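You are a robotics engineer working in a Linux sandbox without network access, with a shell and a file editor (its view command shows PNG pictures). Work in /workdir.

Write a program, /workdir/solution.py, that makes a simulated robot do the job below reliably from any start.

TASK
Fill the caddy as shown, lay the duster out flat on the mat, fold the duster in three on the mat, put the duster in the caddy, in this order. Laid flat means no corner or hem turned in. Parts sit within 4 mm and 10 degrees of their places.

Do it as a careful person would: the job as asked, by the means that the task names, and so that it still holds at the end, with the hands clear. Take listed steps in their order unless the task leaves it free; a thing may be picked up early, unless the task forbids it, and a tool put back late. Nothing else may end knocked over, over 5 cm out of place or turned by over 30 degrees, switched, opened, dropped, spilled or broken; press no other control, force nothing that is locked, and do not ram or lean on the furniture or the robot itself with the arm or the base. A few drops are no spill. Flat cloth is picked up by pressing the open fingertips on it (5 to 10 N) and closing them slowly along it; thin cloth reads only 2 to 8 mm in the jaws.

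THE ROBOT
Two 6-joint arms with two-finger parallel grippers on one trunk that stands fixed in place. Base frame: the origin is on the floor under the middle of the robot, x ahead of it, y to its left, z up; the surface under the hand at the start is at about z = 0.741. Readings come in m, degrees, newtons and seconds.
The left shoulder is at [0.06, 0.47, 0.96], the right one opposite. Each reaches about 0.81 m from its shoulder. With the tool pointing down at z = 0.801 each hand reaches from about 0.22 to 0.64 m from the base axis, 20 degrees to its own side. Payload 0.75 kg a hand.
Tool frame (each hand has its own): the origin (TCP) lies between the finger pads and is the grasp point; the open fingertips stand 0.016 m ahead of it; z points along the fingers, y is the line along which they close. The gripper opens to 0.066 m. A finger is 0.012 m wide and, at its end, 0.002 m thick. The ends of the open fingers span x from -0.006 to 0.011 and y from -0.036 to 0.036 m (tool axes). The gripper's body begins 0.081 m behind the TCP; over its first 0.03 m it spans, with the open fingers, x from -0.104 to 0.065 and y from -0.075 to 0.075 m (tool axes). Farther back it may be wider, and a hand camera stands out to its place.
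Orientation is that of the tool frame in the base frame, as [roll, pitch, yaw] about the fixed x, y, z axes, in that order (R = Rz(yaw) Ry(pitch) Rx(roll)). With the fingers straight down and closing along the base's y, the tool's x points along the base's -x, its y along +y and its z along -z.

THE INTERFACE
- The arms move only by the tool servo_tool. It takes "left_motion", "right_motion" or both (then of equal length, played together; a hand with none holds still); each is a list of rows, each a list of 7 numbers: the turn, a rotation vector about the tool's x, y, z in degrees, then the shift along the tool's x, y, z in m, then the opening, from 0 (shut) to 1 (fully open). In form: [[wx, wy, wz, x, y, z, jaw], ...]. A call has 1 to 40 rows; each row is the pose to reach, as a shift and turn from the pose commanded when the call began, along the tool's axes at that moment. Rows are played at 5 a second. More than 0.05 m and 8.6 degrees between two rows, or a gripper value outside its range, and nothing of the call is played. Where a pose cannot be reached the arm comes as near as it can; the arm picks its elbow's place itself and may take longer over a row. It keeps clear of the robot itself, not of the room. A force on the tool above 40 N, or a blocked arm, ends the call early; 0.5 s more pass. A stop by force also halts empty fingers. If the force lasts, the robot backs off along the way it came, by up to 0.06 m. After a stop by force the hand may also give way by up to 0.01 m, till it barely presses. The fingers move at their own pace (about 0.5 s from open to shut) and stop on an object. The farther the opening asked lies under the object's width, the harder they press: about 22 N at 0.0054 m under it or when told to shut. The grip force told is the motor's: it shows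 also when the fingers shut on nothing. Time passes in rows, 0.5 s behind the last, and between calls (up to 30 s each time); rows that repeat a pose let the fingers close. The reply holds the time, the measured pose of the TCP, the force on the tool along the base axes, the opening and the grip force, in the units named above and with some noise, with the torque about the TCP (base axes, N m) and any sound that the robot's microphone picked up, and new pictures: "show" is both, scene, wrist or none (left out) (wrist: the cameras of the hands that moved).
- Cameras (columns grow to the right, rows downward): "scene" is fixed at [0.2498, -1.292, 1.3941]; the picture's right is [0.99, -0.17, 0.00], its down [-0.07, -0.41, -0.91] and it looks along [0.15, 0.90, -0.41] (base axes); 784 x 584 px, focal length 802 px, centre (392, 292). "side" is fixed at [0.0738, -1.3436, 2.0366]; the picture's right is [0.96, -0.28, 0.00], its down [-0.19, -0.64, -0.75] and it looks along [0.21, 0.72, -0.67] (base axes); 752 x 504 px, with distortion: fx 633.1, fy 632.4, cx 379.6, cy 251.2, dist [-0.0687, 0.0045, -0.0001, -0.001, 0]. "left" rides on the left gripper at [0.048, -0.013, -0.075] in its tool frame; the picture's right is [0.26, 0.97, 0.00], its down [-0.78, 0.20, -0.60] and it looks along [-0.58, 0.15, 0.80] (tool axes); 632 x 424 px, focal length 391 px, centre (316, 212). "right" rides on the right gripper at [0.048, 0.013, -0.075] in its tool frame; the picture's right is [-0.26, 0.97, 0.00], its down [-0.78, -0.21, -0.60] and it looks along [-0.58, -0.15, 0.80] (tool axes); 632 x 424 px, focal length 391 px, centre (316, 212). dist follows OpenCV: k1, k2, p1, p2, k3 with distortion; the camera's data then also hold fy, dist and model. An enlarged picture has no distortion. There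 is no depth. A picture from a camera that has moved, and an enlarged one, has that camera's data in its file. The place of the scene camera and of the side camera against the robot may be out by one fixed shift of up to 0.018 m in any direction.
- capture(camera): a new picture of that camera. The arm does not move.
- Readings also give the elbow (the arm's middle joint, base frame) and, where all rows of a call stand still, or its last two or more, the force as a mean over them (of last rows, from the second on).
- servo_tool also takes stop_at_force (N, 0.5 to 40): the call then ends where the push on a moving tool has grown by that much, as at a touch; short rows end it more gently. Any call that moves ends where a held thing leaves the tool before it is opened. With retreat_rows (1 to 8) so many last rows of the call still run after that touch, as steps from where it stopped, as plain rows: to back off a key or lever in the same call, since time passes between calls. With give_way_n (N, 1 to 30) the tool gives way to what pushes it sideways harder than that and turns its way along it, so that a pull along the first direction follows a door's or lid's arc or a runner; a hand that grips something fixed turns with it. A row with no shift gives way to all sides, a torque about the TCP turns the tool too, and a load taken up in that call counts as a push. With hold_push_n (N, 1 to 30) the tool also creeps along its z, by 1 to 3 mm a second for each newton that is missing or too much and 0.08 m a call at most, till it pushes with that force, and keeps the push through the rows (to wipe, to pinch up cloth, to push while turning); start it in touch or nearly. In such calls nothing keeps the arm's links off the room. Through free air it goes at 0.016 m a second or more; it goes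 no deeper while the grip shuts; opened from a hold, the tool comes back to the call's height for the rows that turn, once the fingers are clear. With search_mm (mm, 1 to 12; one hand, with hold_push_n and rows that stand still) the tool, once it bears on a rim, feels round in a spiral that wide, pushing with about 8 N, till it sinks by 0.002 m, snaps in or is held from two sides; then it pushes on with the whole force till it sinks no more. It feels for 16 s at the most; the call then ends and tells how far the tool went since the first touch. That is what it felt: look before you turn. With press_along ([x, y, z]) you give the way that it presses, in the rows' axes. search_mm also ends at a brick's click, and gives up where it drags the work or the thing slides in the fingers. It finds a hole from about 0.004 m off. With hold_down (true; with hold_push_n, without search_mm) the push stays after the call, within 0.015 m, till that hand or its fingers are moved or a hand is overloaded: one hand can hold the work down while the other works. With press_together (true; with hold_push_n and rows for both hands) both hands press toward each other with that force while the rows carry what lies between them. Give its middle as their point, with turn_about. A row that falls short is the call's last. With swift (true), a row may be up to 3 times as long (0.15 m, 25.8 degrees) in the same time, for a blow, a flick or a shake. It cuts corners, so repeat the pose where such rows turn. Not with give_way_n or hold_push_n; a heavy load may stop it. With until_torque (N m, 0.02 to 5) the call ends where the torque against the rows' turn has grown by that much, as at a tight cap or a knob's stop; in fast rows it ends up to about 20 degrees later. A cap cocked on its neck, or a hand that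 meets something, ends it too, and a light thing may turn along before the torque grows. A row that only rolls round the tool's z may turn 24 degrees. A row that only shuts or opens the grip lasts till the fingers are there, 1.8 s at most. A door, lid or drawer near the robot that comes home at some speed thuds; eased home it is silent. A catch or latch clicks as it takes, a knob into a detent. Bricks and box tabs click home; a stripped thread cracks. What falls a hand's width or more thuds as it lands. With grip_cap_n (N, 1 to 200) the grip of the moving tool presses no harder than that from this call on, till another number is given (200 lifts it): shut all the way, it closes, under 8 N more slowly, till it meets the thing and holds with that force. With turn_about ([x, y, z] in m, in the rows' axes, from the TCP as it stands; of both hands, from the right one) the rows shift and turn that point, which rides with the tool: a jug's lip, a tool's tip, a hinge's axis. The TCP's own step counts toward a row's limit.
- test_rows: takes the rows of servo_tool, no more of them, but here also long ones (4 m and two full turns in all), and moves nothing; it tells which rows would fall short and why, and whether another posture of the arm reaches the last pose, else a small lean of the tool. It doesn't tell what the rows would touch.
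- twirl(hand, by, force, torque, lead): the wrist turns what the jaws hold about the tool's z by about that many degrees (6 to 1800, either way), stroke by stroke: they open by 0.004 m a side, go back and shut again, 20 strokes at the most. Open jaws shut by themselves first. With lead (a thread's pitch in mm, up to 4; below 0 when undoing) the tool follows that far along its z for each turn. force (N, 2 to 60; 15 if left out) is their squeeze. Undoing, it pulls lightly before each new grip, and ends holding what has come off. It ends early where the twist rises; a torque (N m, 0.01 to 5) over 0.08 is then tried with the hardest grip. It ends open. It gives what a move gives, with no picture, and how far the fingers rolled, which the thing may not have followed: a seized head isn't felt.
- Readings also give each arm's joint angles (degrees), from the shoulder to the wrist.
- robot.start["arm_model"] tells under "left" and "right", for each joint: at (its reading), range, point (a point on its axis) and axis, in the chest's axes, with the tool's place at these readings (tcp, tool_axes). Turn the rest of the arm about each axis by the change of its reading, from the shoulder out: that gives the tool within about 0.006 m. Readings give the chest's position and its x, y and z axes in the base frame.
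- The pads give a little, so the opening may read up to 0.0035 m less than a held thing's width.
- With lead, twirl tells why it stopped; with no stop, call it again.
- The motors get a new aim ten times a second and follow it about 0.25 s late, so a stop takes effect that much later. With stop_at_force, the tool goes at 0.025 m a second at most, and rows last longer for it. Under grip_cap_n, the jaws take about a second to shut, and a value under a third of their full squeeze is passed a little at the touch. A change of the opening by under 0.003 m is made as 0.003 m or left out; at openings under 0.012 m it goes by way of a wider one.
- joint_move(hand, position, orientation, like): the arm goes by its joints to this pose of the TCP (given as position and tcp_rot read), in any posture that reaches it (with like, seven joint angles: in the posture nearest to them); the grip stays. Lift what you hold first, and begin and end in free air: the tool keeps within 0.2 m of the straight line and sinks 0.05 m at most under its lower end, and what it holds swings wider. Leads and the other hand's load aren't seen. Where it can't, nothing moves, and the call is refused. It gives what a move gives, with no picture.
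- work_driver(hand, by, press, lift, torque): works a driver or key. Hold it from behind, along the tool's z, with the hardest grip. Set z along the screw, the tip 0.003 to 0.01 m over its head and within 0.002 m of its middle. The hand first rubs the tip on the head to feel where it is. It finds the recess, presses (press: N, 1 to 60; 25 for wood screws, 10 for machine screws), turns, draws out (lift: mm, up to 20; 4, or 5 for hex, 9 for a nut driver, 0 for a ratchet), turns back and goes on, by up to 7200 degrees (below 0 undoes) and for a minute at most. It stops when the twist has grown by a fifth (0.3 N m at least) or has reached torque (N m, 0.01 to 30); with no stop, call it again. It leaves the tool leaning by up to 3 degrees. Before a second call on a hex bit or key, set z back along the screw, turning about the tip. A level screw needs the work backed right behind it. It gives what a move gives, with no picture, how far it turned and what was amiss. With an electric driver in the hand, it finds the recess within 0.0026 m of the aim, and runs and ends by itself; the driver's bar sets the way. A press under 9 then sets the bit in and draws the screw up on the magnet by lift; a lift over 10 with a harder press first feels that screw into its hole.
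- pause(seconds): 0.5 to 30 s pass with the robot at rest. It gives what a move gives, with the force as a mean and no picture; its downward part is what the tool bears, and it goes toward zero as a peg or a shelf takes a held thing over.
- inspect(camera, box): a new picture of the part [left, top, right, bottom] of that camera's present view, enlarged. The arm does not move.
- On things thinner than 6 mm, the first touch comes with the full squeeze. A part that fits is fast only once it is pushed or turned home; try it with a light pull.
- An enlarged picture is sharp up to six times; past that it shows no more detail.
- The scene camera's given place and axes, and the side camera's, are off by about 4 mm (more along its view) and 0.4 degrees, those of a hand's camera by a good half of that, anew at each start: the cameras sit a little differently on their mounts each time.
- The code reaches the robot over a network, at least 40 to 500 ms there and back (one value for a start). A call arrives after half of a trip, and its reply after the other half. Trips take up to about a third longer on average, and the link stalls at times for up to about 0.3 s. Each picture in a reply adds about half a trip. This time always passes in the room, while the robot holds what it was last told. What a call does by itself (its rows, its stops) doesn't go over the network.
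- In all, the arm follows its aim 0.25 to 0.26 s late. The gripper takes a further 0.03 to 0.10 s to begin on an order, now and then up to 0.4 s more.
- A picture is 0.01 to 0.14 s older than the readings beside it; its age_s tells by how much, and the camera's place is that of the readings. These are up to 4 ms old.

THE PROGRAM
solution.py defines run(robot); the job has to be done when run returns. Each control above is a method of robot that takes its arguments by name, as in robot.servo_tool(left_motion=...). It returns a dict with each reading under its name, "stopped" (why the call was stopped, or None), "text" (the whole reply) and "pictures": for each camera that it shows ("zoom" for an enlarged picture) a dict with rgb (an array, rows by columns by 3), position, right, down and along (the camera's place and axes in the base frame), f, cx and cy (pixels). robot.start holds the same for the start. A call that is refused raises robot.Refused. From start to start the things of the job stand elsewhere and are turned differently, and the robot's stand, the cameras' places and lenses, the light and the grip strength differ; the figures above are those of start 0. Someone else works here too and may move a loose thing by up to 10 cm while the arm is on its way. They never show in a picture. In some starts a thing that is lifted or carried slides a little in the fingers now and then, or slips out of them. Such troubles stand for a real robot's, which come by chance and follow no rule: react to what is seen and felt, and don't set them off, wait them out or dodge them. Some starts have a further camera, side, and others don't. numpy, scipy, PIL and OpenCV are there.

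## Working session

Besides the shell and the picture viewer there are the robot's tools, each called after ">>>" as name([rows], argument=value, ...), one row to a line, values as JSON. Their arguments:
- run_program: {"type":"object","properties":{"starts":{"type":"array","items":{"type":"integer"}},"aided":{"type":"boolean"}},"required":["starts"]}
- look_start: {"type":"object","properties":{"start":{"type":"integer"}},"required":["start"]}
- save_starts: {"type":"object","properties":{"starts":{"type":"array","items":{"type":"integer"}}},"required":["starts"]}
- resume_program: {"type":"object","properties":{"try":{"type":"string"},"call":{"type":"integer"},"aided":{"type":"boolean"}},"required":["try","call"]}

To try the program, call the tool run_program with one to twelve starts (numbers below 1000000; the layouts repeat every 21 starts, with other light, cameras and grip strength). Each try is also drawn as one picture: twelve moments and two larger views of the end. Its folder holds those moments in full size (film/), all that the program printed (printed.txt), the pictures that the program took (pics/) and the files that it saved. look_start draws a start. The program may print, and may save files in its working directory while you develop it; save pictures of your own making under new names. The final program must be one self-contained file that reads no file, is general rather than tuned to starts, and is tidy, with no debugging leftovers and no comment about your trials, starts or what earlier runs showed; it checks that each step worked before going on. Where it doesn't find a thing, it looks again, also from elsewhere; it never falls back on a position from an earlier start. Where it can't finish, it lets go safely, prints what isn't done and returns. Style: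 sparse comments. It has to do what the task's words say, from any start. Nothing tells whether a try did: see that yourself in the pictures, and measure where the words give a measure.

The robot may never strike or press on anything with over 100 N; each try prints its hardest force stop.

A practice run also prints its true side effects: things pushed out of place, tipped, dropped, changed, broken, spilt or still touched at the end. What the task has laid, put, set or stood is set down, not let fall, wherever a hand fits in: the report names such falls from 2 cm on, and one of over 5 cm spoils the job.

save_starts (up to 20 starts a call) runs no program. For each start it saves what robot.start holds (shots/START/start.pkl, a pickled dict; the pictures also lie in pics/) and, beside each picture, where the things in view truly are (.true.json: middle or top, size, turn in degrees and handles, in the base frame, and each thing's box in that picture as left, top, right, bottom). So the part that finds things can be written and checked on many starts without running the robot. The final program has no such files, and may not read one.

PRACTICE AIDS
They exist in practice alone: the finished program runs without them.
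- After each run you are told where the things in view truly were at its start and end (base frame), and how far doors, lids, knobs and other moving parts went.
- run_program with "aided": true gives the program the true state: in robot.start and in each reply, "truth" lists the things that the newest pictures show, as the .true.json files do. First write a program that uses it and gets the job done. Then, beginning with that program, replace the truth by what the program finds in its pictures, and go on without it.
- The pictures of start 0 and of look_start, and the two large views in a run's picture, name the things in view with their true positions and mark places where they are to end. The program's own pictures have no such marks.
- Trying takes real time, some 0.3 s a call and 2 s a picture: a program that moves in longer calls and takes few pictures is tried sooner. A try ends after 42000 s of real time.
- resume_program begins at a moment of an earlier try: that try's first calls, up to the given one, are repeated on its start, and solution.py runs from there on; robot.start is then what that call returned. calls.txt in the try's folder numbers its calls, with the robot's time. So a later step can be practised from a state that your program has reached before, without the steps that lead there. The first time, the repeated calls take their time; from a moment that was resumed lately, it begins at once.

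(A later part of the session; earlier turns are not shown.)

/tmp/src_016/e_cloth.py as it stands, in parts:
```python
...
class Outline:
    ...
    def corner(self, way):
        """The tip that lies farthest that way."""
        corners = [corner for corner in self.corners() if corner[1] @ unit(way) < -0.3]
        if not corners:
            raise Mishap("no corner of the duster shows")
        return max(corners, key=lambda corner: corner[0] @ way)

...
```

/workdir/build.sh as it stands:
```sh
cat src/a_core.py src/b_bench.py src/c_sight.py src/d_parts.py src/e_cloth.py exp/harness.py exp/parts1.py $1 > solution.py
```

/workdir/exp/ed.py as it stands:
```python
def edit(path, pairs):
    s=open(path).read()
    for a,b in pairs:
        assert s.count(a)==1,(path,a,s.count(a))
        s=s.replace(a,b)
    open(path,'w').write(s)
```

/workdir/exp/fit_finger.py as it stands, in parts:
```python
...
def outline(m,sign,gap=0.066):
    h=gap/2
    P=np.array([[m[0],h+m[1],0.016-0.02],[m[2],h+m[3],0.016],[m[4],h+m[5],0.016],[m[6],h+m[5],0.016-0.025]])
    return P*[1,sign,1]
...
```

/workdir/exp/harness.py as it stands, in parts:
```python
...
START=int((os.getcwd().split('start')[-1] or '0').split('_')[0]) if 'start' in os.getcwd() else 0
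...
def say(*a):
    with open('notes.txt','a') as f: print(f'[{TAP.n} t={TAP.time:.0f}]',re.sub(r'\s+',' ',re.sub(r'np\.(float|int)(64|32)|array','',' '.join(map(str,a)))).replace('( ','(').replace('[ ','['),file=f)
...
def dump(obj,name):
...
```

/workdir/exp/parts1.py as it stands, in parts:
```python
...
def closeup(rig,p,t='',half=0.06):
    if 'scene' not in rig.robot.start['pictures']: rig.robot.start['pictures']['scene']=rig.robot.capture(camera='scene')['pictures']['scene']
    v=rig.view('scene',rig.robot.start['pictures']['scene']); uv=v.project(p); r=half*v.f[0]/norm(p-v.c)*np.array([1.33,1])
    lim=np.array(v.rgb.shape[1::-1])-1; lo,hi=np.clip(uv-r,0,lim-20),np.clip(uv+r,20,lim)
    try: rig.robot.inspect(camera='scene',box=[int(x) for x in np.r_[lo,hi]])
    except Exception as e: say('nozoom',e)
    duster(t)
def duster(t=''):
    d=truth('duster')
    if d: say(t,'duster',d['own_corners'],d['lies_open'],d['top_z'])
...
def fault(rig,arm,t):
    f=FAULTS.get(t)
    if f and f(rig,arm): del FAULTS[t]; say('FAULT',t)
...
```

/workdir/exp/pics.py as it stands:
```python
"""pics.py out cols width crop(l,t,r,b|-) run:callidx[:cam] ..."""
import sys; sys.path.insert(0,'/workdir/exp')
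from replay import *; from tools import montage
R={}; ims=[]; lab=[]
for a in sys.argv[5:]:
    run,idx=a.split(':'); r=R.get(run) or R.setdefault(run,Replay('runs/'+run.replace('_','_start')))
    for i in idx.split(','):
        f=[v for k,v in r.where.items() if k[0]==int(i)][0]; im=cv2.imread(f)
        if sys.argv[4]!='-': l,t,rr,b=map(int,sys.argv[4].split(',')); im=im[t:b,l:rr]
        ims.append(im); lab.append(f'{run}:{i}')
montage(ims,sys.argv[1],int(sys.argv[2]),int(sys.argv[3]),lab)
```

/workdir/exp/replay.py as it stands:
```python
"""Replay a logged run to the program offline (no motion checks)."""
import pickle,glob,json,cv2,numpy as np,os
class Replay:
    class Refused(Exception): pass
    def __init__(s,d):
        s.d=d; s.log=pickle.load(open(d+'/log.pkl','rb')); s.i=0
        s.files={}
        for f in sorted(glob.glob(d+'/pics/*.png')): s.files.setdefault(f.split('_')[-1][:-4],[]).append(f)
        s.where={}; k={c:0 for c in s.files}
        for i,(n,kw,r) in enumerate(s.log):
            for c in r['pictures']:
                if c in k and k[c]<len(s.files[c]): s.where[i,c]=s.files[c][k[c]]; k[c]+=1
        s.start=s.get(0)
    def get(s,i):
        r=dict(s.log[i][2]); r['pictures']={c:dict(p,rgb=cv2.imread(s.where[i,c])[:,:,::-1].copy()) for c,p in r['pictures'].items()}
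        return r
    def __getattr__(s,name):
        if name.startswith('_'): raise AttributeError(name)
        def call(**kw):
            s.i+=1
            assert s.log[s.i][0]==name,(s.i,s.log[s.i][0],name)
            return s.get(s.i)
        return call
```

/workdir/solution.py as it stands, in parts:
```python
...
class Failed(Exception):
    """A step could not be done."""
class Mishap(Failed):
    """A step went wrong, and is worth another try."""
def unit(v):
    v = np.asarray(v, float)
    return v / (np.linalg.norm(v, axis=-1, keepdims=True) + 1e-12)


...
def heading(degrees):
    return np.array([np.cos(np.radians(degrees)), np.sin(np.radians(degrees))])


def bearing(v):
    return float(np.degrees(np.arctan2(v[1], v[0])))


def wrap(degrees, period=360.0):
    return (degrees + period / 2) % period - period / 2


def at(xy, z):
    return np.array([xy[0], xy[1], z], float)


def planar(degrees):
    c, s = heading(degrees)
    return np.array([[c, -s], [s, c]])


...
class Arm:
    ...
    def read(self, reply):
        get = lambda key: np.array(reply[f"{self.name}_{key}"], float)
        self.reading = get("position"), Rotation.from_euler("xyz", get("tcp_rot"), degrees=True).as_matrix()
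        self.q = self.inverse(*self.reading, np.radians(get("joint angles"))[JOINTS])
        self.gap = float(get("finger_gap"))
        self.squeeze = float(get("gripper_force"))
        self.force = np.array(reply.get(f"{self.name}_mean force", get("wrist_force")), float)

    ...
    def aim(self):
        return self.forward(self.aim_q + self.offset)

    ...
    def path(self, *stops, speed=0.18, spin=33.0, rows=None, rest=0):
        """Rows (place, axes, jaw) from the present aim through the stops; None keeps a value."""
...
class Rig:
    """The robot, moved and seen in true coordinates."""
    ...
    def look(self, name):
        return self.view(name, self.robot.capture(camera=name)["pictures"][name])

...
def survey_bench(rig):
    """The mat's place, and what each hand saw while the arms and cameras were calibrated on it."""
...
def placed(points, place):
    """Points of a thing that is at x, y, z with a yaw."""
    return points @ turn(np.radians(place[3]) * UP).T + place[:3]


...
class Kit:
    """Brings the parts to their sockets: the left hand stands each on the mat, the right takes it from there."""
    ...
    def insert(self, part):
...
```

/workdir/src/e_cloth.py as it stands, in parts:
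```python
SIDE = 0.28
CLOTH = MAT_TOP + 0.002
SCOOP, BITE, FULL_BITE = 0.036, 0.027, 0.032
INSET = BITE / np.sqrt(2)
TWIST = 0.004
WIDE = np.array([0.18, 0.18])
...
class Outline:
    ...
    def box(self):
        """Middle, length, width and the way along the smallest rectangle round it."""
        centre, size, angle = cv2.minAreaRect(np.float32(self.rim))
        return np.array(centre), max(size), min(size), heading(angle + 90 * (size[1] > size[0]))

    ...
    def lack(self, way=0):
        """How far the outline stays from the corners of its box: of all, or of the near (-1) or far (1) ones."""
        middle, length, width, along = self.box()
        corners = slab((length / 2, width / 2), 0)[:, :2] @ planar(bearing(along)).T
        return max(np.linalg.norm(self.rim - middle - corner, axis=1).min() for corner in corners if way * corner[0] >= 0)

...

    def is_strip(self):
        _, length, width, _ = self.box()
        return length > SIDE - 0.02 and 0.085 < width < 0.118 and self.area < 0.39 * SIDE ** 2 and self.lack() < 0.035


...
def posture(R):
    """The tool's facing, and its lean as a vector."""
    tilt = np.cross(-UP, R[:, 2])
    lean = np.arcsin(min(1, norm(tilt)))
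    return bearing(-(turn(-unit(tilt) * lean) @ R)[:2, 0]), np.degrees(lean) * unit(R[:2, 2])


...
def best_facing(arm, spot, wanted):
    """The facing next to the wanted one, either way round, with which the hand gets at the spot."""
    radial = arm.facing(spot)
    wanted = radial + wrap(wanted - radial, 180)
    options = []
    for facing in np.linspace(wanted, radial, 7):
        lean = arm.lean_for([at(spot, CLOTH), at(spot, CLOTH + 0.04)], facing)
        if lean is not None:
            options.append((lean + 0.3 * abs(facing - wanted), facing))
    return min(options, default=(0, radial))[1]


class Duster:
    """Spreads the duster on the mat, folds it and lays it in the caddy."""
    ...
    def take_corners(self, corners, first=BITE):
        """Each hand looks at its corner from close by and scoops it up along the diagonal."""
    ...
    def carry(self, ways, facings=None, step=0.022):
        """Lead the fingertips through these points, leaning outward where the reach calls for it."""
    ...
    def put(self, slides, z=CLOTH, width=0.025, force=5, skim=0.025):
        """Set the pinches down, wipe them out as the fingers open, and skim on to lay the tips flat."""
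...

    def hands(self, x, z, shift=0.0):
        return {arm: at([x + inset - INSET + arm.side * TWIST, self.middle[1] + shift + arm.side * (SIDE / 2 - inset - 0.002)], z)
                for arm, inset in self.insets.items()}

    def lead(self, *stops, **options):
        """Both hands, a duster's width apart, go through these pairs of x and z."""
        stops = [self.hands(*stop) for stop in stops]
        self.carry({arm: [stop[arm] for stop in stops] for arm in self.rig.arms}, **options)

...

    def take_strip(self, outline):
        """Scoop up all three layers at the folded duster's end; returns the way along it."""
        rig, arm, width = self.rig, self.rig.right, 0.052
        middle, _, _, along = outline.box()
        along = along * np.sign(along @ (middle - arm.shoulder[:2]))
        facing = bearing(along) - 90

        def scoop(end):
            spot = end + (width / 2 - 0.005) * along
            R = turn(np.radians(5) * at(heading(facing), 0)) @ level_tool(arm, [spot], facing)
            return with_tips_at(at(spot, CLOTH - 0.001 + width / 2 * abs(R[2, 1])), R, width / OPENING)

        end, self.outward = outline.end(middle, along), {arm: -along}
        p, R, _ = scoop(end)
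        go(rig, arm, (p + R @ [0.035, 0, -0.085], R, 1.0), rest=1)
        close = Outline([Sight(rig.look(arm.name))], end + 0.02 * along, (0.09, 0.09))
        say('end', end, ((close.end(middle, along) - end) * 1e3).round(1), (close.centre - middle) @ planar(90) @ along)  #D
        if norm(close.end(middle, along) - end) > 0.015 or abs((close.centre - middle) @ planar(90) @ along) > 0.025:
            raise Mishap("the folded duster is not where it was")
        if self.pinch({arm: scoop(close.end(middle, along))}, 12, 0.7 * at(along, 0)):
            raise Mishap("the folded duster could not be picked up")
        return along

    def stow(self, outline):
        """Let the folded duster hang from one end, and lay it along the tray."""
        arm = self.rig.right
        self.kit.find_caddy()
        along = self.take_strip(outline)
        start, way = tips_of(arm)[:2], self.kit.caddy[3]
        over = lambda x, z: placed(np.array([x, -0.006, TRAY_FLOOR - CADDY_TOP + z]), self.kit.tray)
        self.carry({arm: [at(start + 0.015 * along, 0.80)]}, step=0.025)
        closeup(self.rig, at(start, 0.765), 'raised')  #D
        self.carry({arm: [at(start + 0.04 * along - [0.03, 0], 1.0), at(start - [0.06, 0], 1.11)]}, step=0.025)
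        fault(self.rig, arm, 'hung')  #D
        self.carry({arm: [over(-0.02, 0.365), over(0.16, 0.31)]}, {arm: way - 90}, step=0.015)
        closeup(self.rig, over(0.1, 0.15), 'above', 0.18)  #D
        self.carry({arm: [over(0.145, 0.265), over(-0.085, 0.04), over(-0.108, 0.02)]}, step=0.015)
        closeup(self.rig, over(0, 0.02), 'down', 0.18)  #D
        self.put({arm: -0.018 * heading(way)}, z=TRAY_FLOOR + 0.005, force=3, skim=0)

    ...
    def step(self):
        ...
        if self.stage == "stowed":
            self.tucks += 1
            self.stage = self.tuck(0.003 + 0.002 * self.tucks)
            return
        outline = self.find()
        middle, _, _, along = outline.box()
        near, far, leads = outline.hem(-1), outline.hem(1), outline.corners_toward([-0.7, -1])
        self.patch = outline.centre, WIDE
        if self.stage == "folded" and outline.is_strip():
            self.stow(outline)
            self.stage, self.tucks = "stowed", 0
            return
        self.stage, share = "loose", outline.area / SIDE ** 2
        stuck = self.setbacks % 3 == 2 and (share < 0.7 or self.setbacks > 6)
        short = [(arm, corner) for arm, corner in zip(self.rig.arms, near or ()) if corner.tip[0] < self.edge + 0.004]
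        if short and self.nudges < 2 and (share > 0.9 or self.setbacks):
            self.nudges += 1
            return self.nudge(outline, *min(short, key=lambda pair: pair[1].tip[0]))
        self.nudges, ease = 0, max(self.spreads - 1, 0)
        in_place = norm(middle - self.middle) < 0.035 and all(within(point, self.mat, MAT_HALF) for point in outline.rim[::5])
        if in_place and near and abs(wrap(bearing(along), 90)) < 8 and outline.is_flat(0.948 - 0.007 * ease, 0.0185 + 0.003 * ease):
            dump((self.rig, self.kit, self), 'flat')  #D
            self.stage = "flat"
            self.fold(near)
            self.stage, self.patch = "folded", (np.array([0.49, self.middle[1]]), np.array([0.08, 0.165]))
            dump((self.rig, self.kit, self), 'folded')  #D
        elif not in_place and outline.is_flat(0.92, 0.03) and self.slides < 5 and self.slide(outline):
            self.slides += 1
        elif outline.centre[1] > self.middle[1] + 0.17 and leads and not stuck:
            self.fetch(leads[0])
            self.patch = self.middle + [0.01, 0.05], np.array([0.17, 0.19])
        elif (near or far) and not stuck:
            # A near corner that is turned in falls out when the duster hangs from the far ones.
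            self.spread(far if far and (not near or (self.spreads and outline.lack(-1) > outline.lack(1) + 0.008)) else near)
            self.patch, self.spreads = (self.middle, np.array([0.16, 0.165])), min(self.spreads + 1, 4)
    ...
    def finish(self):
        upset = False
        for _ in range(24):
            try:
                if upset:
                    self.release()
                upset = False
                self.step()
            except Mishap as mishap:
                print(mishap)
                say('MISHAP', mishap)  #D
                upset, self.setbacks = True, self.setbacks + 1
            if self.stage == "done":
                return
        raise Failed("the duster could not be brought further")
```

```bash
cd /workdir && cp -r src src_bak_032 && python - <<'E'
import sys; sys.path.insert(0,'exp')
from ed import edit
p='src/e_cloth.py'; s=open(p).read()
a,b=s.index("    def hands(self"),s.index("    def take_strip(")
new='''    def lead(self, frame, *stops, **options):
        """Lead the taut hem through these stops: its x in the frame, its height, and the side of it on which the cloth lies."""
        self.carry({arm: [placed(np.array([x + way * inset + arm.side * TWIST, arm.side * (SIDE / 2 - inset - 0.002), z]), frame)
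                          for x, z, way in stops] for arm, inset in self.insets.items()}, **options)

    def square_on(self, frame, way):
        """The facings for a hem with the cloth on this side of it; corners that point that way turn over."""
        facings = {arm: posture(arm.aim[1])[0] - 90 * arm.side * way * (self.outward[arm][0] * way > 0) for arm in self.rig.arms}
        return {arm: facing + wrap(frame[3] + 45 * arm.side * way - facing, 180) for arm, facing in facings.items()}

    def spread(self, corners):
        """Let the duster hang from two corners, then lay it down toward the robot."""
        self.take_corners(zip(self.rig.arms, corners))
        frame, far = np.r_[self.near, self.middle[1], 0, 0], min(0.33, 0.67 - self.near)
        start = np.mean([corner.tip[0] for corner in corners]) - self.near - 0.012
        self.lead(frame, (0.6 * start + 0.4 * far, 0.93, 1), (far, CLOTH + 0.29, 1), facings=self.square_on(frame, 1), step=0.03)
        fault(self.rig, None, 'spread')  #D
        self.lead(frame, (far - 0.04, CLOTH + 0.245, 1), (0.092, CLOTH + 0.03, 1), (0.012, CLOTH + 0.012, 1), step=0.025)
        self.put({arm: 0.025 * unit([-1, arm.side]) for arm in self.rig.arms})

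    def fold(self, outline, corners, way, share):
        """Draw a hem taut and turn it over, away from the robot (1) or toward it (-1), by this share of the duster's depth."""
        middle, _, _, along = outline.box()
        frame = np.r_[middle, 0, wrap(bearing(along), 90)]
        depth = np.ptp((outline.rim - middle) @ heading(frame[3])) - 0.006
        start, span = -way * (depth / 2 + 0.015), way * (share * depth + V.get('over', 0.0))
        self.take_corners(zip(self.rig.arms, corners), FULL_BITE)
        self.lead(frame, (start, CLOTH + 0.012, way), step=0.015)
        duster('drawn')  #D
        self.lead(frame, (start + 0.3 * span, CLOTH + 0.05, 0), (start + 0.7 * span, CLOTH + 0.055, 0), (start + span, CLOTH + 0.018, -way),
                  facings=self.square_on(frame, -way), step=0.012)
        say('aimed', round(depth, 3), placed(np.array([[start, 0, 0], [start + span, 0, 0]]), frame)[:, 0])  #D
        self.put({arm: 0.025 * planar(frame[3]) @ unit([way, arm.side]) for arm in self.rig.arms}, z=CLOTH + 0.001, force=3)
        self.patch = placed(np.array([way * (share * depth / 4 - 0.015), 0, 0]), frame)[:2], np.array([depth * (2 - share) / 4 + 0.03, 0.165])

'''
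s=s[:a]+new+s[b:]
open(p,'w').write(s)
edit(p,[("INSET = BITE / np.sqrt(2)\n",""),
('''    def is_strip(self):
        _, length, width, _ = self.box()
        return length > SIDE - 0.02 and 0.085 < width < 0.118 and self.area < 0.39 * SIDE ** 2 and self.lack() < 0.035
''','''    def is_folded_to(self, share):
        _, length, width, _ = self.box()
        return length > SIDE - 0.02 and -0.009 < width - share * SIDE < 0.028 and self.area < (share + 0.06) * SIDE ** 2 and self.lack() < 0.035
'''),
("    wanted = radial + wrap(wanted - radial, 180)\n","    wanted = radial - 20 * arm.side + wrap(wanted - radial + 20 * arm.side, 180)\n"),
('''        if self.stage == "folded" and outline.is_strip():''','''        if self.stage == "flat" and near and outline.is_folded_to(2 / 3):
            self.fold(outline, near, 1, 1)
            self.stage = "folded"
            dump((self.rig, self.kit, self), 'folded')  #D
            return
        if self.stage == "folded" and outline.is_folded_to(1 / 3):'''),
("        if in_place and near and abs(","        if in_place and near and far and abs("),
])
s=open(p).read()
a=s.index("            self.fold(near)\n"); b=s.index("        elif not in_place and outline.is_flat")
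s=s[:a]+"            self.fold(outline, far, -1, 2 / 3)\n"+s[b:]
open(p,'w').write(s)
edit(p,[("""            raise Mishap("the folded duster could not be picked up")
""","""            raise Mishap("the folded duster could not be picked up")
        rig.look('right')  #D
"""),
("        closeup(self.rig, at(start, 0.765), 'raised')  #D\n","        self.rig.look('right'); duster('raised')  #D\n"),
("        closeup(self.rig, over(0, 0.02), 'down', 0.18)  #D\n","        duster('down')  #D\n")])
E
cat > exp/e21.py <<'E'
V={}
def main(robot):
    rig=Rig(robot); kit=Kit(rig,*survey_bench(rig)); D=Duster(rig,kit)
    try: D.finish(); print('done')
    except Failed as e: say('FAILED',e); print(e)
    say('caddy',kit.tray)
E
sed -i 's/for _ in range(24):/for _ in range(V.get("steps", 26)):/' src/e_cloth.py; sed -i 's/^V={}/V=dict(steps=10)/' exp/e21.py
sh build.sh exp/e21.py && python -c "import ast;ast.parse(open('solution.py').read())" && cat exp/mock.py | cut -c1-200 | head -60
```

```text
"""Kinematic stand-in with a painter's renderer: mock.py run START"""
import sys,os,pickle,numpy as np,importlib.util,cv2,gc,time
sys.path.insert(0,'/workdir/exp'); from replay import Replay
from scipy.spatial.transform import Rotation as Rot
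N=['small oil bottle','dark filler stick','pale filler stick','cork rubbing block','beeswax tin']
COL=dict(amber=(105,58,22),grey=(66,67,69),dark=(60,42,33),tan=(170,135,88),lid=(60,119,90))
class Mock:
    class Refused(Exception): pass
    def __init__(s,d,M):
        s.R=Replay(d); s.start=s.R.start; s.n=18; s.M=M; s.last=s.start; s.pics=dict(s.start['pictures']); s.rig=None; s.shots=0
        s.arms={k:M.Arm(k,s.start) for k in('left','right')}; s.T={}
        for l in s.R.log[:19]:
            for t in l[2].get('truth',[]): s.T[t['name']+('/top' if 'top' in t else '')]=t
        s.mat=np.array(s.T['mat/top']['top']); s.held={}; s.drops=0; s.calls=0
        s.parts={p:[np.r_[s.T[n]['centre'][:2],0.74],M.turn(np.radians(s.T[n]['yaw'])*M.UP)] for p,n in zip(M.PARTS,N)}
        s.caddy=np.r_[s.T['caddy']['centre'][:2],0.77,s.T['caddy']['yaw']+90]; s.cloth=np.array(s.T['duster']['own_corners']); s.cloth[:,2]=0.747
    def render(s,name):
        M=s.M; a=s.arms[name]; p,R=a.reading; C=R@a.eye[1]
        pic=dict(s.pics[name],position=p+R@a.eye[0],right=C[:,0],down=C[:,1],along=C[:,2]); v=s.rig.view(name,pic)
        im=np.full((424,632,3),(182,173,151),np.uint8)
        def fill(P,c):
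            P=P[((P-v.c)@v.C[:,2])>0.01]
            if len(P)>2: cv2.fillConvexPoly(im,cv2.convexHull(np.clip(v.project(P)*8,-1e5,1e5).round().astype(np.int32)),c,cv2.LINE_AA,3)
        dense=lambda P:np.vstack([np.linspace(a,b,12) for a,b in zip(P,np.roll(P,1,0))])
        fill(dense(M.slab(M.MAT_HALF,0.743,centre=s.mat[:2])),(80,105,85)); fill(dense(M.placed(M.slab(M.CADDY_HALF,0),s.caddy)),(198,143,98))
        fill(dense(M.placed(M.slab(M.TRAY_HALF,0,centre=M.TRAY),s.caddy)),(130,90,58))
        for q in M.PARTS: fill(M.placed(M.drum(q.half[0],0,centre=q.socket) if q.round else M.slab(q.half[::-1],0,centre=q.socket),s.caddy),(80,52,33))
        fill(dense(s.cloth),(199,172,60))
        for q,(c,A) in sorted(s.parts.items(),key=lambda x:-np.linalg.norm(x[1][0]-v.c)):
            for P,m in q.pieces:
                W=P@A.T+c
                if c[2]<0.76 and np.linalg.norm(c[:2]-M.placed(M.at(q.socket,0),s.caddy)[:2])<0.005: W[:,2]=np.maximum(W[:,2],0.77)
                fill(W,COL[m[0]])
        for side in(1,-1): fill(v.tool[0]+(M.FINGER*[0.85,0.9,1]+[0,v.gap/2+0.001,-0.001])*[1,side,1]@v.tool[1].T,(25,25,25))
        s.shots+=1; cv2.imwrite(f'{s.shots:03d}.jpg',im[:,:,::-1])
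        return dict(pic,rgb=np.clip(im/s.rig.gain[name],0,255).astype(np.uint8))
    def __getattr__(s,name):
        M=s.M
        def call(**kw):
            if s.R.i<s.n:
                r=getattr(s.R,name)(**kw); s.pics.update(r['pictures'])
                if 'time' in r:
                    s.last=r
                    for a in s.arms.values(): a.read(r)
                return r
            s.rig=s.rig or [o for o in gc.get_objects() if isinstance(o,M.Rig)][0]; s.calls+=1
            r=dict(s.last,stopped=None,pictures={}); dt=0.8
            if name=='inspect': return dict(r,pictures={'zoom':s.pics[kw['camera']]})
            if name=='capture': return dict(r,pictures={kw['camera']:s.render(kw['camera']) if kw['camera'] in s.arms else s.pics[kw['camera']]})
            released=[]
            for k,a in s.arms.items():
                rows=kw.get(k+'_motion'); b=getattr(s.rig,k)
                if rows:
                    assert len(rows)<=40 and np.isfinite(rows).all(); dt=0.8+0.2*len(rows)
                    p0,R0=b.told; q=a.q
                    for y in rows: q=a.inverse(p0+R0@y[3:6],R0@M.turn(np.radians(y[:3])),q)
                    if not 'search_mm' in kw: q=sys._getframe(2).f_locals['plans'][b][sys._getframe(2).f_locals['first']:][:40][-1][2] if 'plans' in sys._getframe(2).f_locals else sys._getframe(1).f_l
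                    assert (q>a.limits[0]-0.02).all() and (q<a.limits[1]+0.02).all(),('limits',k,np.degrees(q))
                    p,R=a.forward(q); P,A=a.forward(q+b.offset); gap=y[6]*0.066; h=s.held.get(k)
                    if h and gap>h[3]+0.003:
```

>>> run_program(starts=[168,169,172,173,180,182], aided=true)

```text
start 168: the program ran to its end; ended at 184 s after 113 calls; force stops 0; side effects: none; picture: runs/033_start168/film.png
truly, at the start (base frame, m): caddy middle [0.471, -0.412, 0.755], turned -93.0 degrees; beeswax tin middle [0.324, 0.375, 0.757], turned -14.0 degrees; cork rubbing block middle [0.424, 0.381, 0.758], turned 55.0 degrees; pale filler stick middle [0.43, 0.326, 0.765], turned -123.0 degrees; dark filler stick middle [0.293, 0.109, 0.765], turned 13.0 degrees; small oil bottle middle [0.322, 0.284, 0.781], turned -58.0 degrees; duster middle [0.59, 0.303, 0.742], its own corners [[0.45, 0.453, 0.74], [0.44, 0.173, 0.744], [0.722, 0.158, 0.741], [0.733, 0.436, 0.743]], 100% lying open; mat top [0.49, -0.035, 0.743], turned -90.0 degrees; caddy top [0.469, -0.444, 0.746], turned -93.0 degrees
truly, at the end (base frame, m): caddy middle [0.471, -0.412, 0.755], turned -93.0 degrees; beeswax tin middle [0.324, 0.375, 0.757], turned -14.0 degrees; cork rubbing block middle [0.408, 0.353, 0.758], turned 6.0 degrees; pale filler stick middle [0.359, 0.167, 0.751], turned 122.0 degrees; dark filler stick middle [0.293, 0.109, 0.765], turned 13.0 degrees; small oil bottle middle [0.322, 0.284, 0.781], turned -58.0 degrees; duster middle [0.461, -0.065, 0.758], its own corners [[0.415, -0.031, 0.744], [0.31, -0.166, 0.753], [0.472, 0.008, 0.744], [0.617, -0.005, 0.748]], 40% lying open; mat top [0.49, -0.035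, 0.743], turned -90.0 degrees; caddy top [0.469, -0.444, 0.746], turned -93.0 degrees; leaflet middle [0.819, 0.17, 0.873], turned -90.0 degrees; model slat middle [0.548, -0.55, 0.745], turned 0.0 degrees; forked post middle [0.38, -0.611, 0.75], turned 0.0 degrees
the duster is out of the left hand's reach
the duster is out of the left hand's reach
the duster's corner is not where it was
the duster's corner is not where it was
the duster's corner is not where it was
the duster's corner is not where it was
the duster could not be brought further

start 169: the program ran to its end; ended at 431 s after 220 calls; force stops 0; side effects: none; picture: runs/033_start169/film.png
truly, at the start (base frame, m): caddy middle [0.428, -0.366, 0.755], turned -91.0 degrees; beeswax tin middle [0.372, 0.317, 0.757], turned -152.0 degrees; cork rubbing block middle [0.358, 0.399, 0.758], turned 89.0 degrees; pale filler stick middle [0.318, 0.439, 0.765], turned 110.0 degrees; dark filler stick middle [0.273, 0.319, 0.765], turned -7.0 degrees; small oil bottle middle [0.281, 0.382, 0.781], turned -141.0 degrees; duster middle [0.534, 0.378, 0.752], its own corners [[0.413, 0.481, 0.741], [0.462, 0.26, 0.746], [0.633, 0.311, 0.742], [0.626, 0.48, 0.742]], 51% lying open; mat top [0.44, 0.015, 0.743], turned -90.0 degrees; caddy top [0.428, -0.398, 0.746], turned -91.0 degrees
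truly, at the end (base frame, m): caddy middle [0.428, -0.366, 0.755], turned -91.0 degrees; beeswax tin middle [0.372, 0.317, 0.757], turned -152.0 degrees; cork rubbing block middle [0.358, 0.399, 0.758], turned 89.0 degrees; pale filler stick middle [0.318, 0.439, 0.765], turned 110.0 degrees; dark filler stick middle [0.273, 0.319, 0.765], turned -7.0 degrees; small oil bottle middle [0.281, 0.382, 0.781], turned -141.0 degrees; duster middle [0.35, 0.011, 0.747], its own corners [[0.434, 0.157, 0.744], [0.439, -0.12, 0.744], [0.394, -0.119, 0.744], [0.342, 0.131, 0.744]], 55% lying open; mat top [0.44, 0.015, 0.743], turned -90.0 degrees; caddy top [0.428, -0.398, 0.746], turned -91.0 degrees; model slat middle [0.498, -0.5, 0.745], turned 0.0 degrees; forked post middle [0.33, -0.561, 0.75], turned 0.0 degrees
the duster could not be brought further

start 172: the program ran to its end; ended at 392 s after 205 calls; force stops 0; side effects: none; picture: runs/033_start172/film.png
truly, at the start (base frame, m): caddy middle [0.515, -0.253, 0.755], turned -85.0 degrees; beeswax tin middle [0.365, 0.569, 0.757], turned -173.0 degrees; cork rubbing block middle [0.443, 0.508, 0.759], turned -127.0 degrees; pale filler stick middle [0.425, 0.432, 0.765], turned 39.0 degrees; dark filler stick middle [0.289, 0.3, 0.765], turned -56.0 degrees; small oil bottle middle [0.354, 0.451, 0.781], turned 31.0 degrees; duster middle [0.579, 0.453, 0.741], its own corners [[0.43, 0.59, 0.741], [0.438, 0.312, 0.744], [0.721, 0.32, 0.741], [0.71, 0.599, 0.741]], 100% lying open; mat top [0.49, 0.115, 0.743], turned -90.0 degrees; caddy top [0.518, -0.285, 0.746], turned -85.0 degrees
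truly, at the end (base frame, m): caddy middle [0.515, -0.253, 0.755], turned -85.0 degrees; beeswax tin middle [0.365, 0.569, 0.757], turned -173.0 degrees; cork rubbing block middle [0.327, 0.246, 0.761], turned 162.0 degrees; pale filler stick middle [0.424, 0.429, 0.765], turned 31.0 degrees; dark filler stick middle [0.289, 0.3, 0.765], turned -56.0 degrees; small oil bottle middle [0.354, 0.451, 0.781], turned 31.0 degrees; duster middle [0.478, 0.048, 0.745], its own corners [[0.338, 0.196, 0.745], [0.341, -0.077, 0.757], [0.603, -0.091, 0.744], [0.589, 0.165, 0.744]], 97% lying open; mat top [0.49, 0.115, 0.743], turned -90.0 degrees; caddy top [0.518, -0.285, 0.746], turned -85.0 degrees; forked post middle [0.38, -0.461, 0.75], turned 0.0 degrees; model slat middle [0.548, -0.4, 0.745], turned 0.0 degrees; crest rail middle [0.548, -0.456, 0.747], turned 0.0 degrees
the duster could not be brought further

start 173: the program ran to its end; ended at 466 s after 271 calls; force stops 0; side effects: none; picture: runs/033_start173/film.png
truly, at the start (base frame, m): caddy middle [0.456, -0.353, 0.755], turned -90.0 degrees; beeswax tin middle [0.279, 0.394, 0.757], turned -93.0 degrees; cork rubbing block middle [0.391, 0.412, 0.758], turned -155.0 degrees; pale filler stick middle [0.342, 0.356, 0.765], turned -103.0 degrees; dark filler stick middle [0.369, 0.461, 0.765], turned 94.0 degrees; small oil bottle middle [0.395, 0.309, 0.781], turned 165.0 degrees; duster middle [0.539, 0.307, 0.743], its own corners [[0.41, 0.464, 0.741], [0.379, 0.205, 0.744], [0.656, 0.151, 0.741], [0.681, 0.429, 0.762]], 98% lying open; mat top [0.44, 0.015, 0.743], turned -90.0 degrees; caddy top [0.456, -0.385, 0.746], turned -90.0 degrees
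truly, at the end (base frame, m): caddy middle [0.456, -0.353, 0.755], turned -90.0 degrees; beeswax tin middle [0.279, 0.394, 0.757], turned -93.0 degrees; cork rubbing block middle [0.382, 0.382, 0.758], turned 136.0 degrees; pale filler stick middle [0.342, 0.356, 0.765], turned -103.0 degrees; dark filler stick middle [0.369, 0.461, 0.765], turned 94.0 degrees; small oil bottle middle [0.395, 0.309, 0.781], turned 165.0 degrees; duster middle [0.421, 0.089, 0.755], its own corners [[0.274, 0.162, 0.762], [0.379, 0.06, 0.744], [0.522, 0.021, 0.744], [0.413, 0.022, 0.754]], 37% lying open; mat top [0.44, 0.015, 0.743], turned -90.0 degrees; caddy top [0.456, -0.385, 0.746], turned -90.0 degrees; forked post middle [0.33, -0.561, 0.75], turned 0.0 degrees; model slat middle [0.498, -0.5, 0.745], turned 0.0 degrees; crest rail middle [0.498, -0.556, 0.747], turned 0.0 degrees; model leg middle [0.31, -0.667, 0.768], turned -93.0 degrees; cherry plank middle [0.498, -0.61, 0.752], turned 0.0 degrees; dark plank middle [0.498, -0.653, 0.752], turned 0.0 degrees; model leg middle [0.318, -0.733, 0.768], turned -88.0 degrees
the duster's corner could not be picked up
the duster could not be brought further

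start 180: the program ran to its end; ended at 390 s after 205 calls; force stops 0; side effects: none; picture: runs/033_start180/film.png
truly, at the start (base frame, m): caddy middle [0.506, -0.424, 0.755], turned -90.0 degrees; beeswax tin middle [0.355, 0.363, 0.757], turned 80.0 degrees; cork rubbing block middle [0.468, 0.261, 0.758], turned 168.0 degrees; pale filler stick middle [0.414, 0.259, 0.765], turned 51.0 degrees; dark filler stick middle [0.309, 0.265, 0.765], turned -168.0 degrees; small oil bottle middle [0.43, 0.333, 0.781], turned 8.0 degrees; duster middle [0.584, 0.328, 0.752], its own corners [[0.463, 0.431, 0.741], [0.512, 0.211, 0.746], [0.683, 0.261, 0.742], [0.676, 0.43, 0.742]], 51% lying open; mat top [0.49, -0.035, 0.743], turned -90.0 degrees; caddy top [0.506, -0.456, 0.746], turned -90.0 degrees
truly, at the end (base frame, m): caddy middle [0.506, -0.424, 0.755], turned -90.0 degrees; beeswax tin middle [0.355, 0.363, 0.757], turned 80.0 degrees; cork rubbing block middle [0.463, 0.253, 0.758], turned 149.0 degrees; pale filler stick middle [0.414, 0.259, 0.765], turned 51.0 degrees; dark filler stick middle [0.309, 0.265, 0.765], turned -168.0 degrees; small oil bottle middle [0.43, 0.333, 0.781], turned 8.0 degrees; duster middle [0.479, -0.015, 0.744], its own corners [[0.629, 0.123, 0.744], [0.589, -0.124, 0.744], [0.334, -0.148, 0.746], [0.353, 0.125, 0.756]], 100% lying open; mat top [0.49, -0.035, 0.743], turned -90.0 degrees; caddy top [0.506, -0.456, 0.746], turned -90.0 degrees
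the duster could not be brought further

start 182: the program ran to its end; ended at 445 s after 245 calls; force stops 0; side effects: none; picture: runs/033_start182/film.png
truly, at the start (base frame, m): caddy middle [0.474, -0.299, 0.755], turned -87.0 degrees; beeswax tin middle [0.358, 0.489, 0.757], turned 173.0 degrees; cork rubbing block middle [0.342, 0.376, 0.758], turned 51.0 degrees; pale filler stick middle [0.287, 0.411, 0.765], turned 59.0 degrees; dark filler stick middle [0.409, 0.349, 0.765], turned 46.0 degrees; small oil bottle middle [0.467, 0.378, 0.782], turned 31.0 degrees; duster middle [0.58, 0.361, 0.742], its own corners [[0.425, 0.493, 0.741], [0.446, 0.22, 0.745], [0.727, 0.233, 0.744], [0.705, 0.508, 0.741]], 100% lying open; mat top [0.49, 0.065, 0.743], turned -90.0 degrees; caddy top [0.476, -0.331, 0.746], turned -87.0 degrees
truly, at the end (base frame, m): caddy middle [0.474, -0.299, 0.755], turned -87.0 degrees; beeswax tin middle [0.358, 0.489, 0.757], turned 173.0 degrees; cork rubbing block middle [0.342, 0.376, 0.758], turned 51.0 degrees; pale filler stick middle [0.287, 0.411, 0.765], turned 59.0 degrees; dark filler stick middle [0.409, 0.349, 0.765], turned 46.0 degrees; small oil bottle middle [0.602, 0.236, 0.758], turned -100.0 degrees; duster middle [0.441, -0.085, 0.754], its own corners [[0.536, -0.056, 0.745], [0.381, -0.062, 0.752], [0.339, -0.052, 0.748], [0.538, -0.045, 0.744]], 36% lying open; mat top [0.49, 0.065, 0.743], turned -90.0 degrees; caddy top [0.476, -0.331, 0.746], turned -87.0 degrees; forked post middle [0.38, -0.511, 0.75], turned 0.0 degrees; model slat middle [0.548, -0.45, 0.745], turned 0.0 degrees; crest rail middle [0.548, -0.506, 0.747], turned 0.0 degrees
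the duster could not be brought further
```

```bash
cd /workdir; grep -h "see\|duster\|aimed\|pinch\|MISHAP\|STOPPED" runs/033_start169/notes.txt | cut -c1-200 | sed -n 8,30p; echo;  grep -h "see\|duster\|aimed\|pinch\|MISHAP\|STOPPED" runs/033_start180/notes.txt | cut -c1-200 | sed -n 8,24p
```

```text
[52 t=88]  duster [[0.291, 0.139, 0.747], [0.29, -0.139, 0.753], [0.568, -0.141, 0.746], [0.571, 0.135, 0.746]] 1.0 0.753
[59 t=104] pinch [(0.0018, 29.2), (0.0016, 31.2)]
[60 t=105] drawn duster [[0.321, 0.158, 0.746], [0.306, -0.12, 0.753], [0.559, -0.118, 0.767], [0.58, 0.112, 0.753]] 0.96 0.771
[61 t=109] aimed 0.28 [0.5889 0.4024]
[68 t=119] see 0.49 1.0 [0.2935 0.1782] 17 61 [([0.307, -0.119]), ([0.482, -0.122]), ([0.437, 0.145]), ([0.323, 0.155]), ([0.39 , -0.142])]
[68 t=119]  duster [[0.321, 0.158, 0.747], [0.307, -0.118, 0.752], [0.385, -0.14, 0.745], [0.419, 0.105, 0.747]] 0.48 0.768
[76 t=138] pinch [(0.0013, 33.1), (0.0018, 6.1)]
[85 t=157] see 0.97 1.0 [0.289 0.2878] 12 35 [([0.294, -0.136]), ([0.567, -0.143]), ([0.289, 0.139]), ([0.572, 0.101])]
[85 t=157]  duster [[0.288, 0.141, 0.748], [0.294, -0.135, 0.755], [0.57, -0.141, 0.744], [0.542, 0.101, 0.744]] 1.0 0.755
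[93 t=174] STOPPED stopped in row 3 (left hand): the held thing left the tool; the commanded pose is now the measured one
[94 t=175] pinch [(0.0, 15.5), (0.0013, 27.6)]
[101 t=185] pinch [(0.0013, 33.0)]
[110 t=203] see 0.97 1.0 [0.2836 0.2835] 13 29 [([0.554, -0.156]), ([0.281, 0.12 ]), ([0.283, -0.151]), ([0.554, 0.09 ])]
[110 t=203]  duster [[0.281, 0.123, 0.748], [0.281, -0.149, 0.756], [0.557, -0.154, 0.744], [0.527, 0.089, 0.743]] 1.0 0.756
[117 t=218] pinch [(0.0016, 31.3), (0.0016, 23.1)]
[126 t=236] see 0.975 1.0 [0.2902 0.2833] 15 29 [([0.29 , -0.145]), ([0.563, -0.156]), ([0.292, 0.13 ]), ([0.568, 0.09 ])]
[126 t=236]  duster [[0.29, 0.131, 0.748], [0.289, -0.144, 0.754], [0.566, -0.153, 0.744], [0.54, 0.091, 0.743]] 1.0 0.754
[133 t=253] STOPPED stopped in row 3 (left hand): the held thing left the tool; the commanded pose is now the measured one
[134 t=254] pinch [(0.0, 7.9), (0.0013, 23.3)]
[141 t=263] pinch [(0.0016, 21.7)]
[150 t=282] see 0.969 1.0 [0.285 0.2846] 11 31 [([0.282, -0.152]), ([0.555, -0.154]), ([0.279, 0.121]), ([0.555, 0.09 ])]
[150 t=282]  duster [[0.277, 0.121, 0.749], [0.281, -0.151, 0.755], [0.558, -0.153, 0.744], [0.526, 0.09, 0.743]] 1.0 0.755
[159 t=301] pinch [(0.0013, 29.4), (0.0013, 32.8)]

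[54 t=92]  duster [[0.382, 0.122, 0.746], [0.336, -0.147, 0.745], [0.612, -0.107, 0.745], [0.572, 0.167, 0.746]] 0.91 0.757
[62 t=109] pinch [(0.0015, 23.1), (0.0015, 22.9)]
[71 t=128] see 0.978 1.0 [0.2876 0.2838] 14 10 [([0.329, -0.142]), ([0.607, -0.141]), ([0.613, 0.122]), ([0.342, 0.132])]
[71 t=128]  duster [[0.624, 0.112, 0.744], [0.616, -0.154, 0.744], [0.334, -0.15, 0.744], [0.35, 0.126, 0.754]] 1.0 0.754
[79 t=146] STOPPED stopped in row 2 (left hand): the held thing left the tool; the commanded pose is now the measured one
[80 t=147] pinch [(0.0, 18.5), (0.0019, 21.1)]
[89 t=163] pinch [(0.0015, 23.0)]
[90 t=164] drawn duster [[0.619, 0.1, 0.752], [0.607, -0.131, 0.762], [0.361, -0.146, 0.744], [0.382, 0.128, 0.754]] 0.94 0.781
[91 t=168] aimed 0.282 [0.6246 0.4368]
[98 t=178] see 0.53 1.0 [0.2956 0.1547] 16 13 [([0.354, -0.136]), ([0.491, -0.152]), ([0.505, 0.139]), ([0.372, 0.14 ])]
[98 t=178]  duster [[0.486, 0.133, 0.747], [0.469, -0.117, 0.748], [0.36, -0.145, 0.744], [0.379, 0.13, 0.754]] 0.53 0.77
[107 t=196] pinch [(0.0015, 8.5), (0.0015, 16.0)]
[116 t=214] see 0.978 1.0 [0.2859 0.284 ] 15 21 [([0.332, -0.132]), ([0.609, 0.138]), ([0.345, 0.142]), ([0.606, -0.118])]
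[116 t=214]  duster [[0.62, 0.13, 0.744], [0.613, -0.131, 0.744], [0.337, -0.14, 0.746], [0.352, 0.136, 0.755]] 1.0 0.762
[125 t=232] pinch [(0.0019, 22.5), (0.0015, 22.9)]
[126 t=233] drawn duster [[0.615, 0.104, 0.759], [0.606, -0.119, 0.763], [0.355, -0.139, 0.746], [0.377, 0.136, 0.755]] 0.95 0.783
[127 t=238] aimed 0.278 [0.6241 0.4388]
```

```bash
cd /workdir && python exp/pics.py /tmp/m.png 3 420 60,0,572,424 033_169:67,68,85 033_180:97,98,116; grep -h "corner\|carried" runs/033_start180/notes.txt | cut -c1-150 | sed -n 12,22p
```

```text
[74 t=133] corner [0.6067 -0.141 ] 133 False [1. 0.] 133 False
[83 t=149] corner [0.6121 0.1214] -141 False [12. -8.] -139 False
[90 t=164] carried [(0.0015, ([19., -11., -6.])), (0.0019, ([21., 14., -5.]))]
[91 t=168] carried [(0.0015, ([1., -4., 3.])), (0.0022, ([-3., -1., 2.]))]
[100 t=183] corner [0.3719 0.1397] -56 False [-4. -5.] -49 False
[101 t=183] corner [0.3541 -0.1365] 38 False [1. 0.] 40 False
[108 t=200] carried [(0.0015, ([-22., 12., -6.])), (0.0015, ([-19., -10., -4.]))]
[109 t=204] carried [(0.0015, ([9., -10., -8.])), (0.0015, ([7., 8., -6.]))]
[118 t=218] corner [0.6088 0.1382] -134 False [-1. -8.] -137 True
[119 t=218] corner [0.6064 -0.1177] 141 True [-3. -2.] 139 True
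[126 t=233] carried [(0.0019, ([23., -16., -6.])), (0.0015, ([20., 16., -6.]))]
```

View /tmp/m.png

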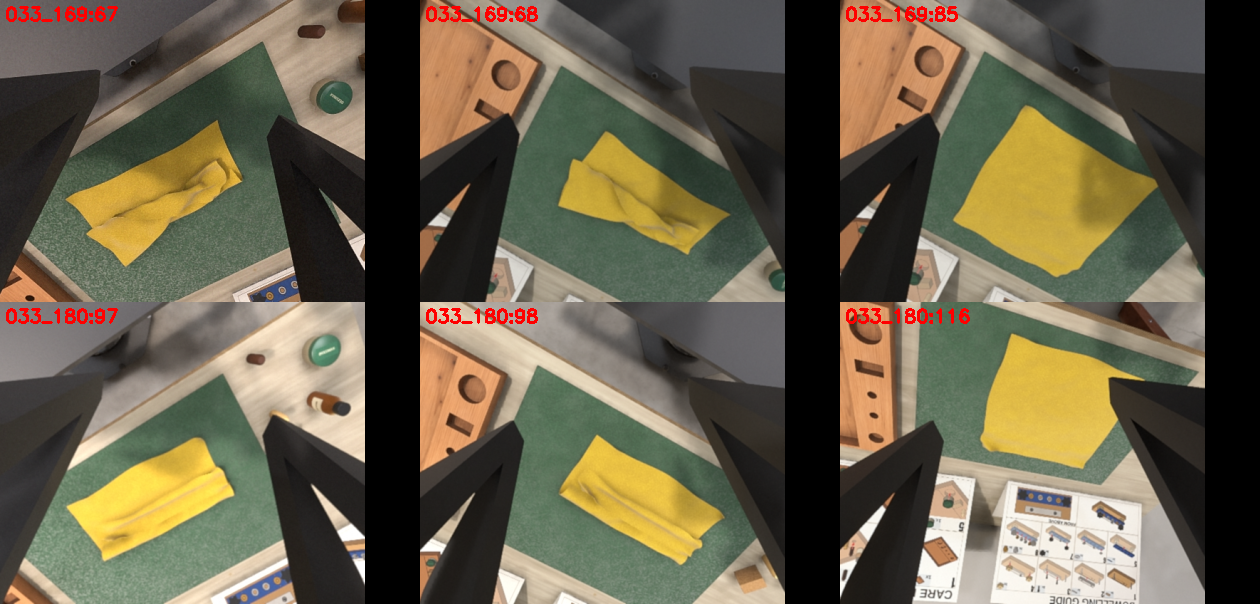

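```bash
cd /workdir && python - <<'E'
import sys; sys.path.insert(0,'exp')
from ed import edit
p='src/e_cloth.py'; s=open(p).read()
a,b=s.index("    def fold(self"),s.index("    def take_strip(")
new='''    def fold(self, corners, frame, way, span):
        """Draw a hem taut to the frame, and turn it over by this span, away from the robot (1) or toward it (-1)."""
        self.take_corners(zip(self.rig.arms, corners), FULL_BITE)
        self.lead(frame, (0, CLOTH + 0.012, way), facings=self.square_on(frame, way), step=0.015)
        duster('drawn')  #D
        top = V['top']
        self.lead(frame, (way * (0.022 + 0.45 * top), CLOTH + 0.7 * top, 0), (way * (0.022 + top), CLOTH + top, 0), facings=self.square_on(frame, -way), step=0.012)
        self.rig.look('left'); duster('top')  #D
        self.lead(frame, (way * (span - 0.03), CLOTH + 0.06, 0), (way * span, CLOTH + 0.018, -way), step=0.012)
        self.rig.look('left'); duster('over')  #D
        say('aimed', placed(np.array([[0, 0, 0], [way * span, 0, 0]]), frame)[:, 0])  #D
        self.put({arm: 0.025 * planar(frame[3]) @ unit([way, arm.side]) for arm in self.rig.arms}, z=CLOTH + 0.001, force=3)

'''
open(p,'w').write(s[:a]+new+s[b:])
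edit(p,[('''        if self.stage == "flat" and near and outline.is_folded_to(2 / 3):
            self.fold(outline, near, 1, 1)
            self.stage = "folded"
''','''        if self.stage == "flat" and far and outline.is_folded_to(2 / 3):
            yaw = wrap(bearing(along), 90)
            self.fold(far, np.r_[middle + (width / 2 + 0.003) * heading(yaw), 0, yaw], -1, width + V['over2'])
            self.stage, self.patch = "folded", (middle + [0.015, 0], np.array([0.08, 0.165]))
'''),
("        middle, _, _, along = outline.box()\n        near, far, leads","        middle, _, width, along = outline.box()\n        near, far, leads"),
("            self.fold(outline, far, -1, 2 / 3)\n","""            self.fold(near, np.r_[0.265, self.middle[1], 0, 0], 1, 2 * SIDE / 3 + V['over'])
            self.patch = np.array([0.445, self.middle[1]]), np.array([0.125, 0.165])
"""),
("""        self.stage, share = "loose",""","""        if self.stage != 'loose' and V.get('once'): raise Failed('spoilt')  #D
        self.stage, share = "loose","""),
("in_place and near and far and","in_place and near and"),
])
E
cat > exp/e21.py <<'E'
V=dict(steps=8,once=1,top=[0.085,0.105,0.125][{169:0,170:1,171:2,180:0,181:1,183:2}.get(START,0)],over=0.012,over2=0.008)
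def main(robot):
    rig=Rig(robot); kit=Kit(rig,*survey_bench(rig)); D=Duster(rig,kit)
    try: D.finish(); print('done')
    except Failed as e: say('FAILED',e); print(e)
    say('caddy',kit.tray)
E
sh build.sh exp/e21.py && python -c "import ast;ast.parse(open('solution.py').read())"; grep -n "MISHAP" -B3 runs/033_start168/notes.txt | cut -c1-200 | head -8
```

```text
29-[64 t=105] view right -0.9
30-[67 t=109] see 0.442 1.0 [0.2715 0.2253] 151 15 [([0.578, -0.21 ]), ([0.552, 0.001]), ([0.328, -0.135]), ([0.622, -0.001])]
31-[67 t=109]  duster [[0.55, -0.191, 0.744], [0.325, -0.154, 0.76], [0.58, -0.214, 0.744], [0.541, 0.0, 0.749]] 0.48 0.775
32:[67 t=109] MISHAP the duster is out of the left hand's reach
--
34-[68 t=111] view right -4.3
35-[71 t=113] see 0.462 1.0 [0.2728 0.2317] 154 13 [([0.578, -0.213]), ([0.328, -0.134]), ([0.622, 0.01 ]), ([0.552, 0.002])]
36-[71 t=113]  duster [[0.55, -0.191, 0.744], [0.325, -0.154, 0.76], [0.58, -0.214, 0.744], [0.541, 0.0, 0.749]] 0.48 0.775
```

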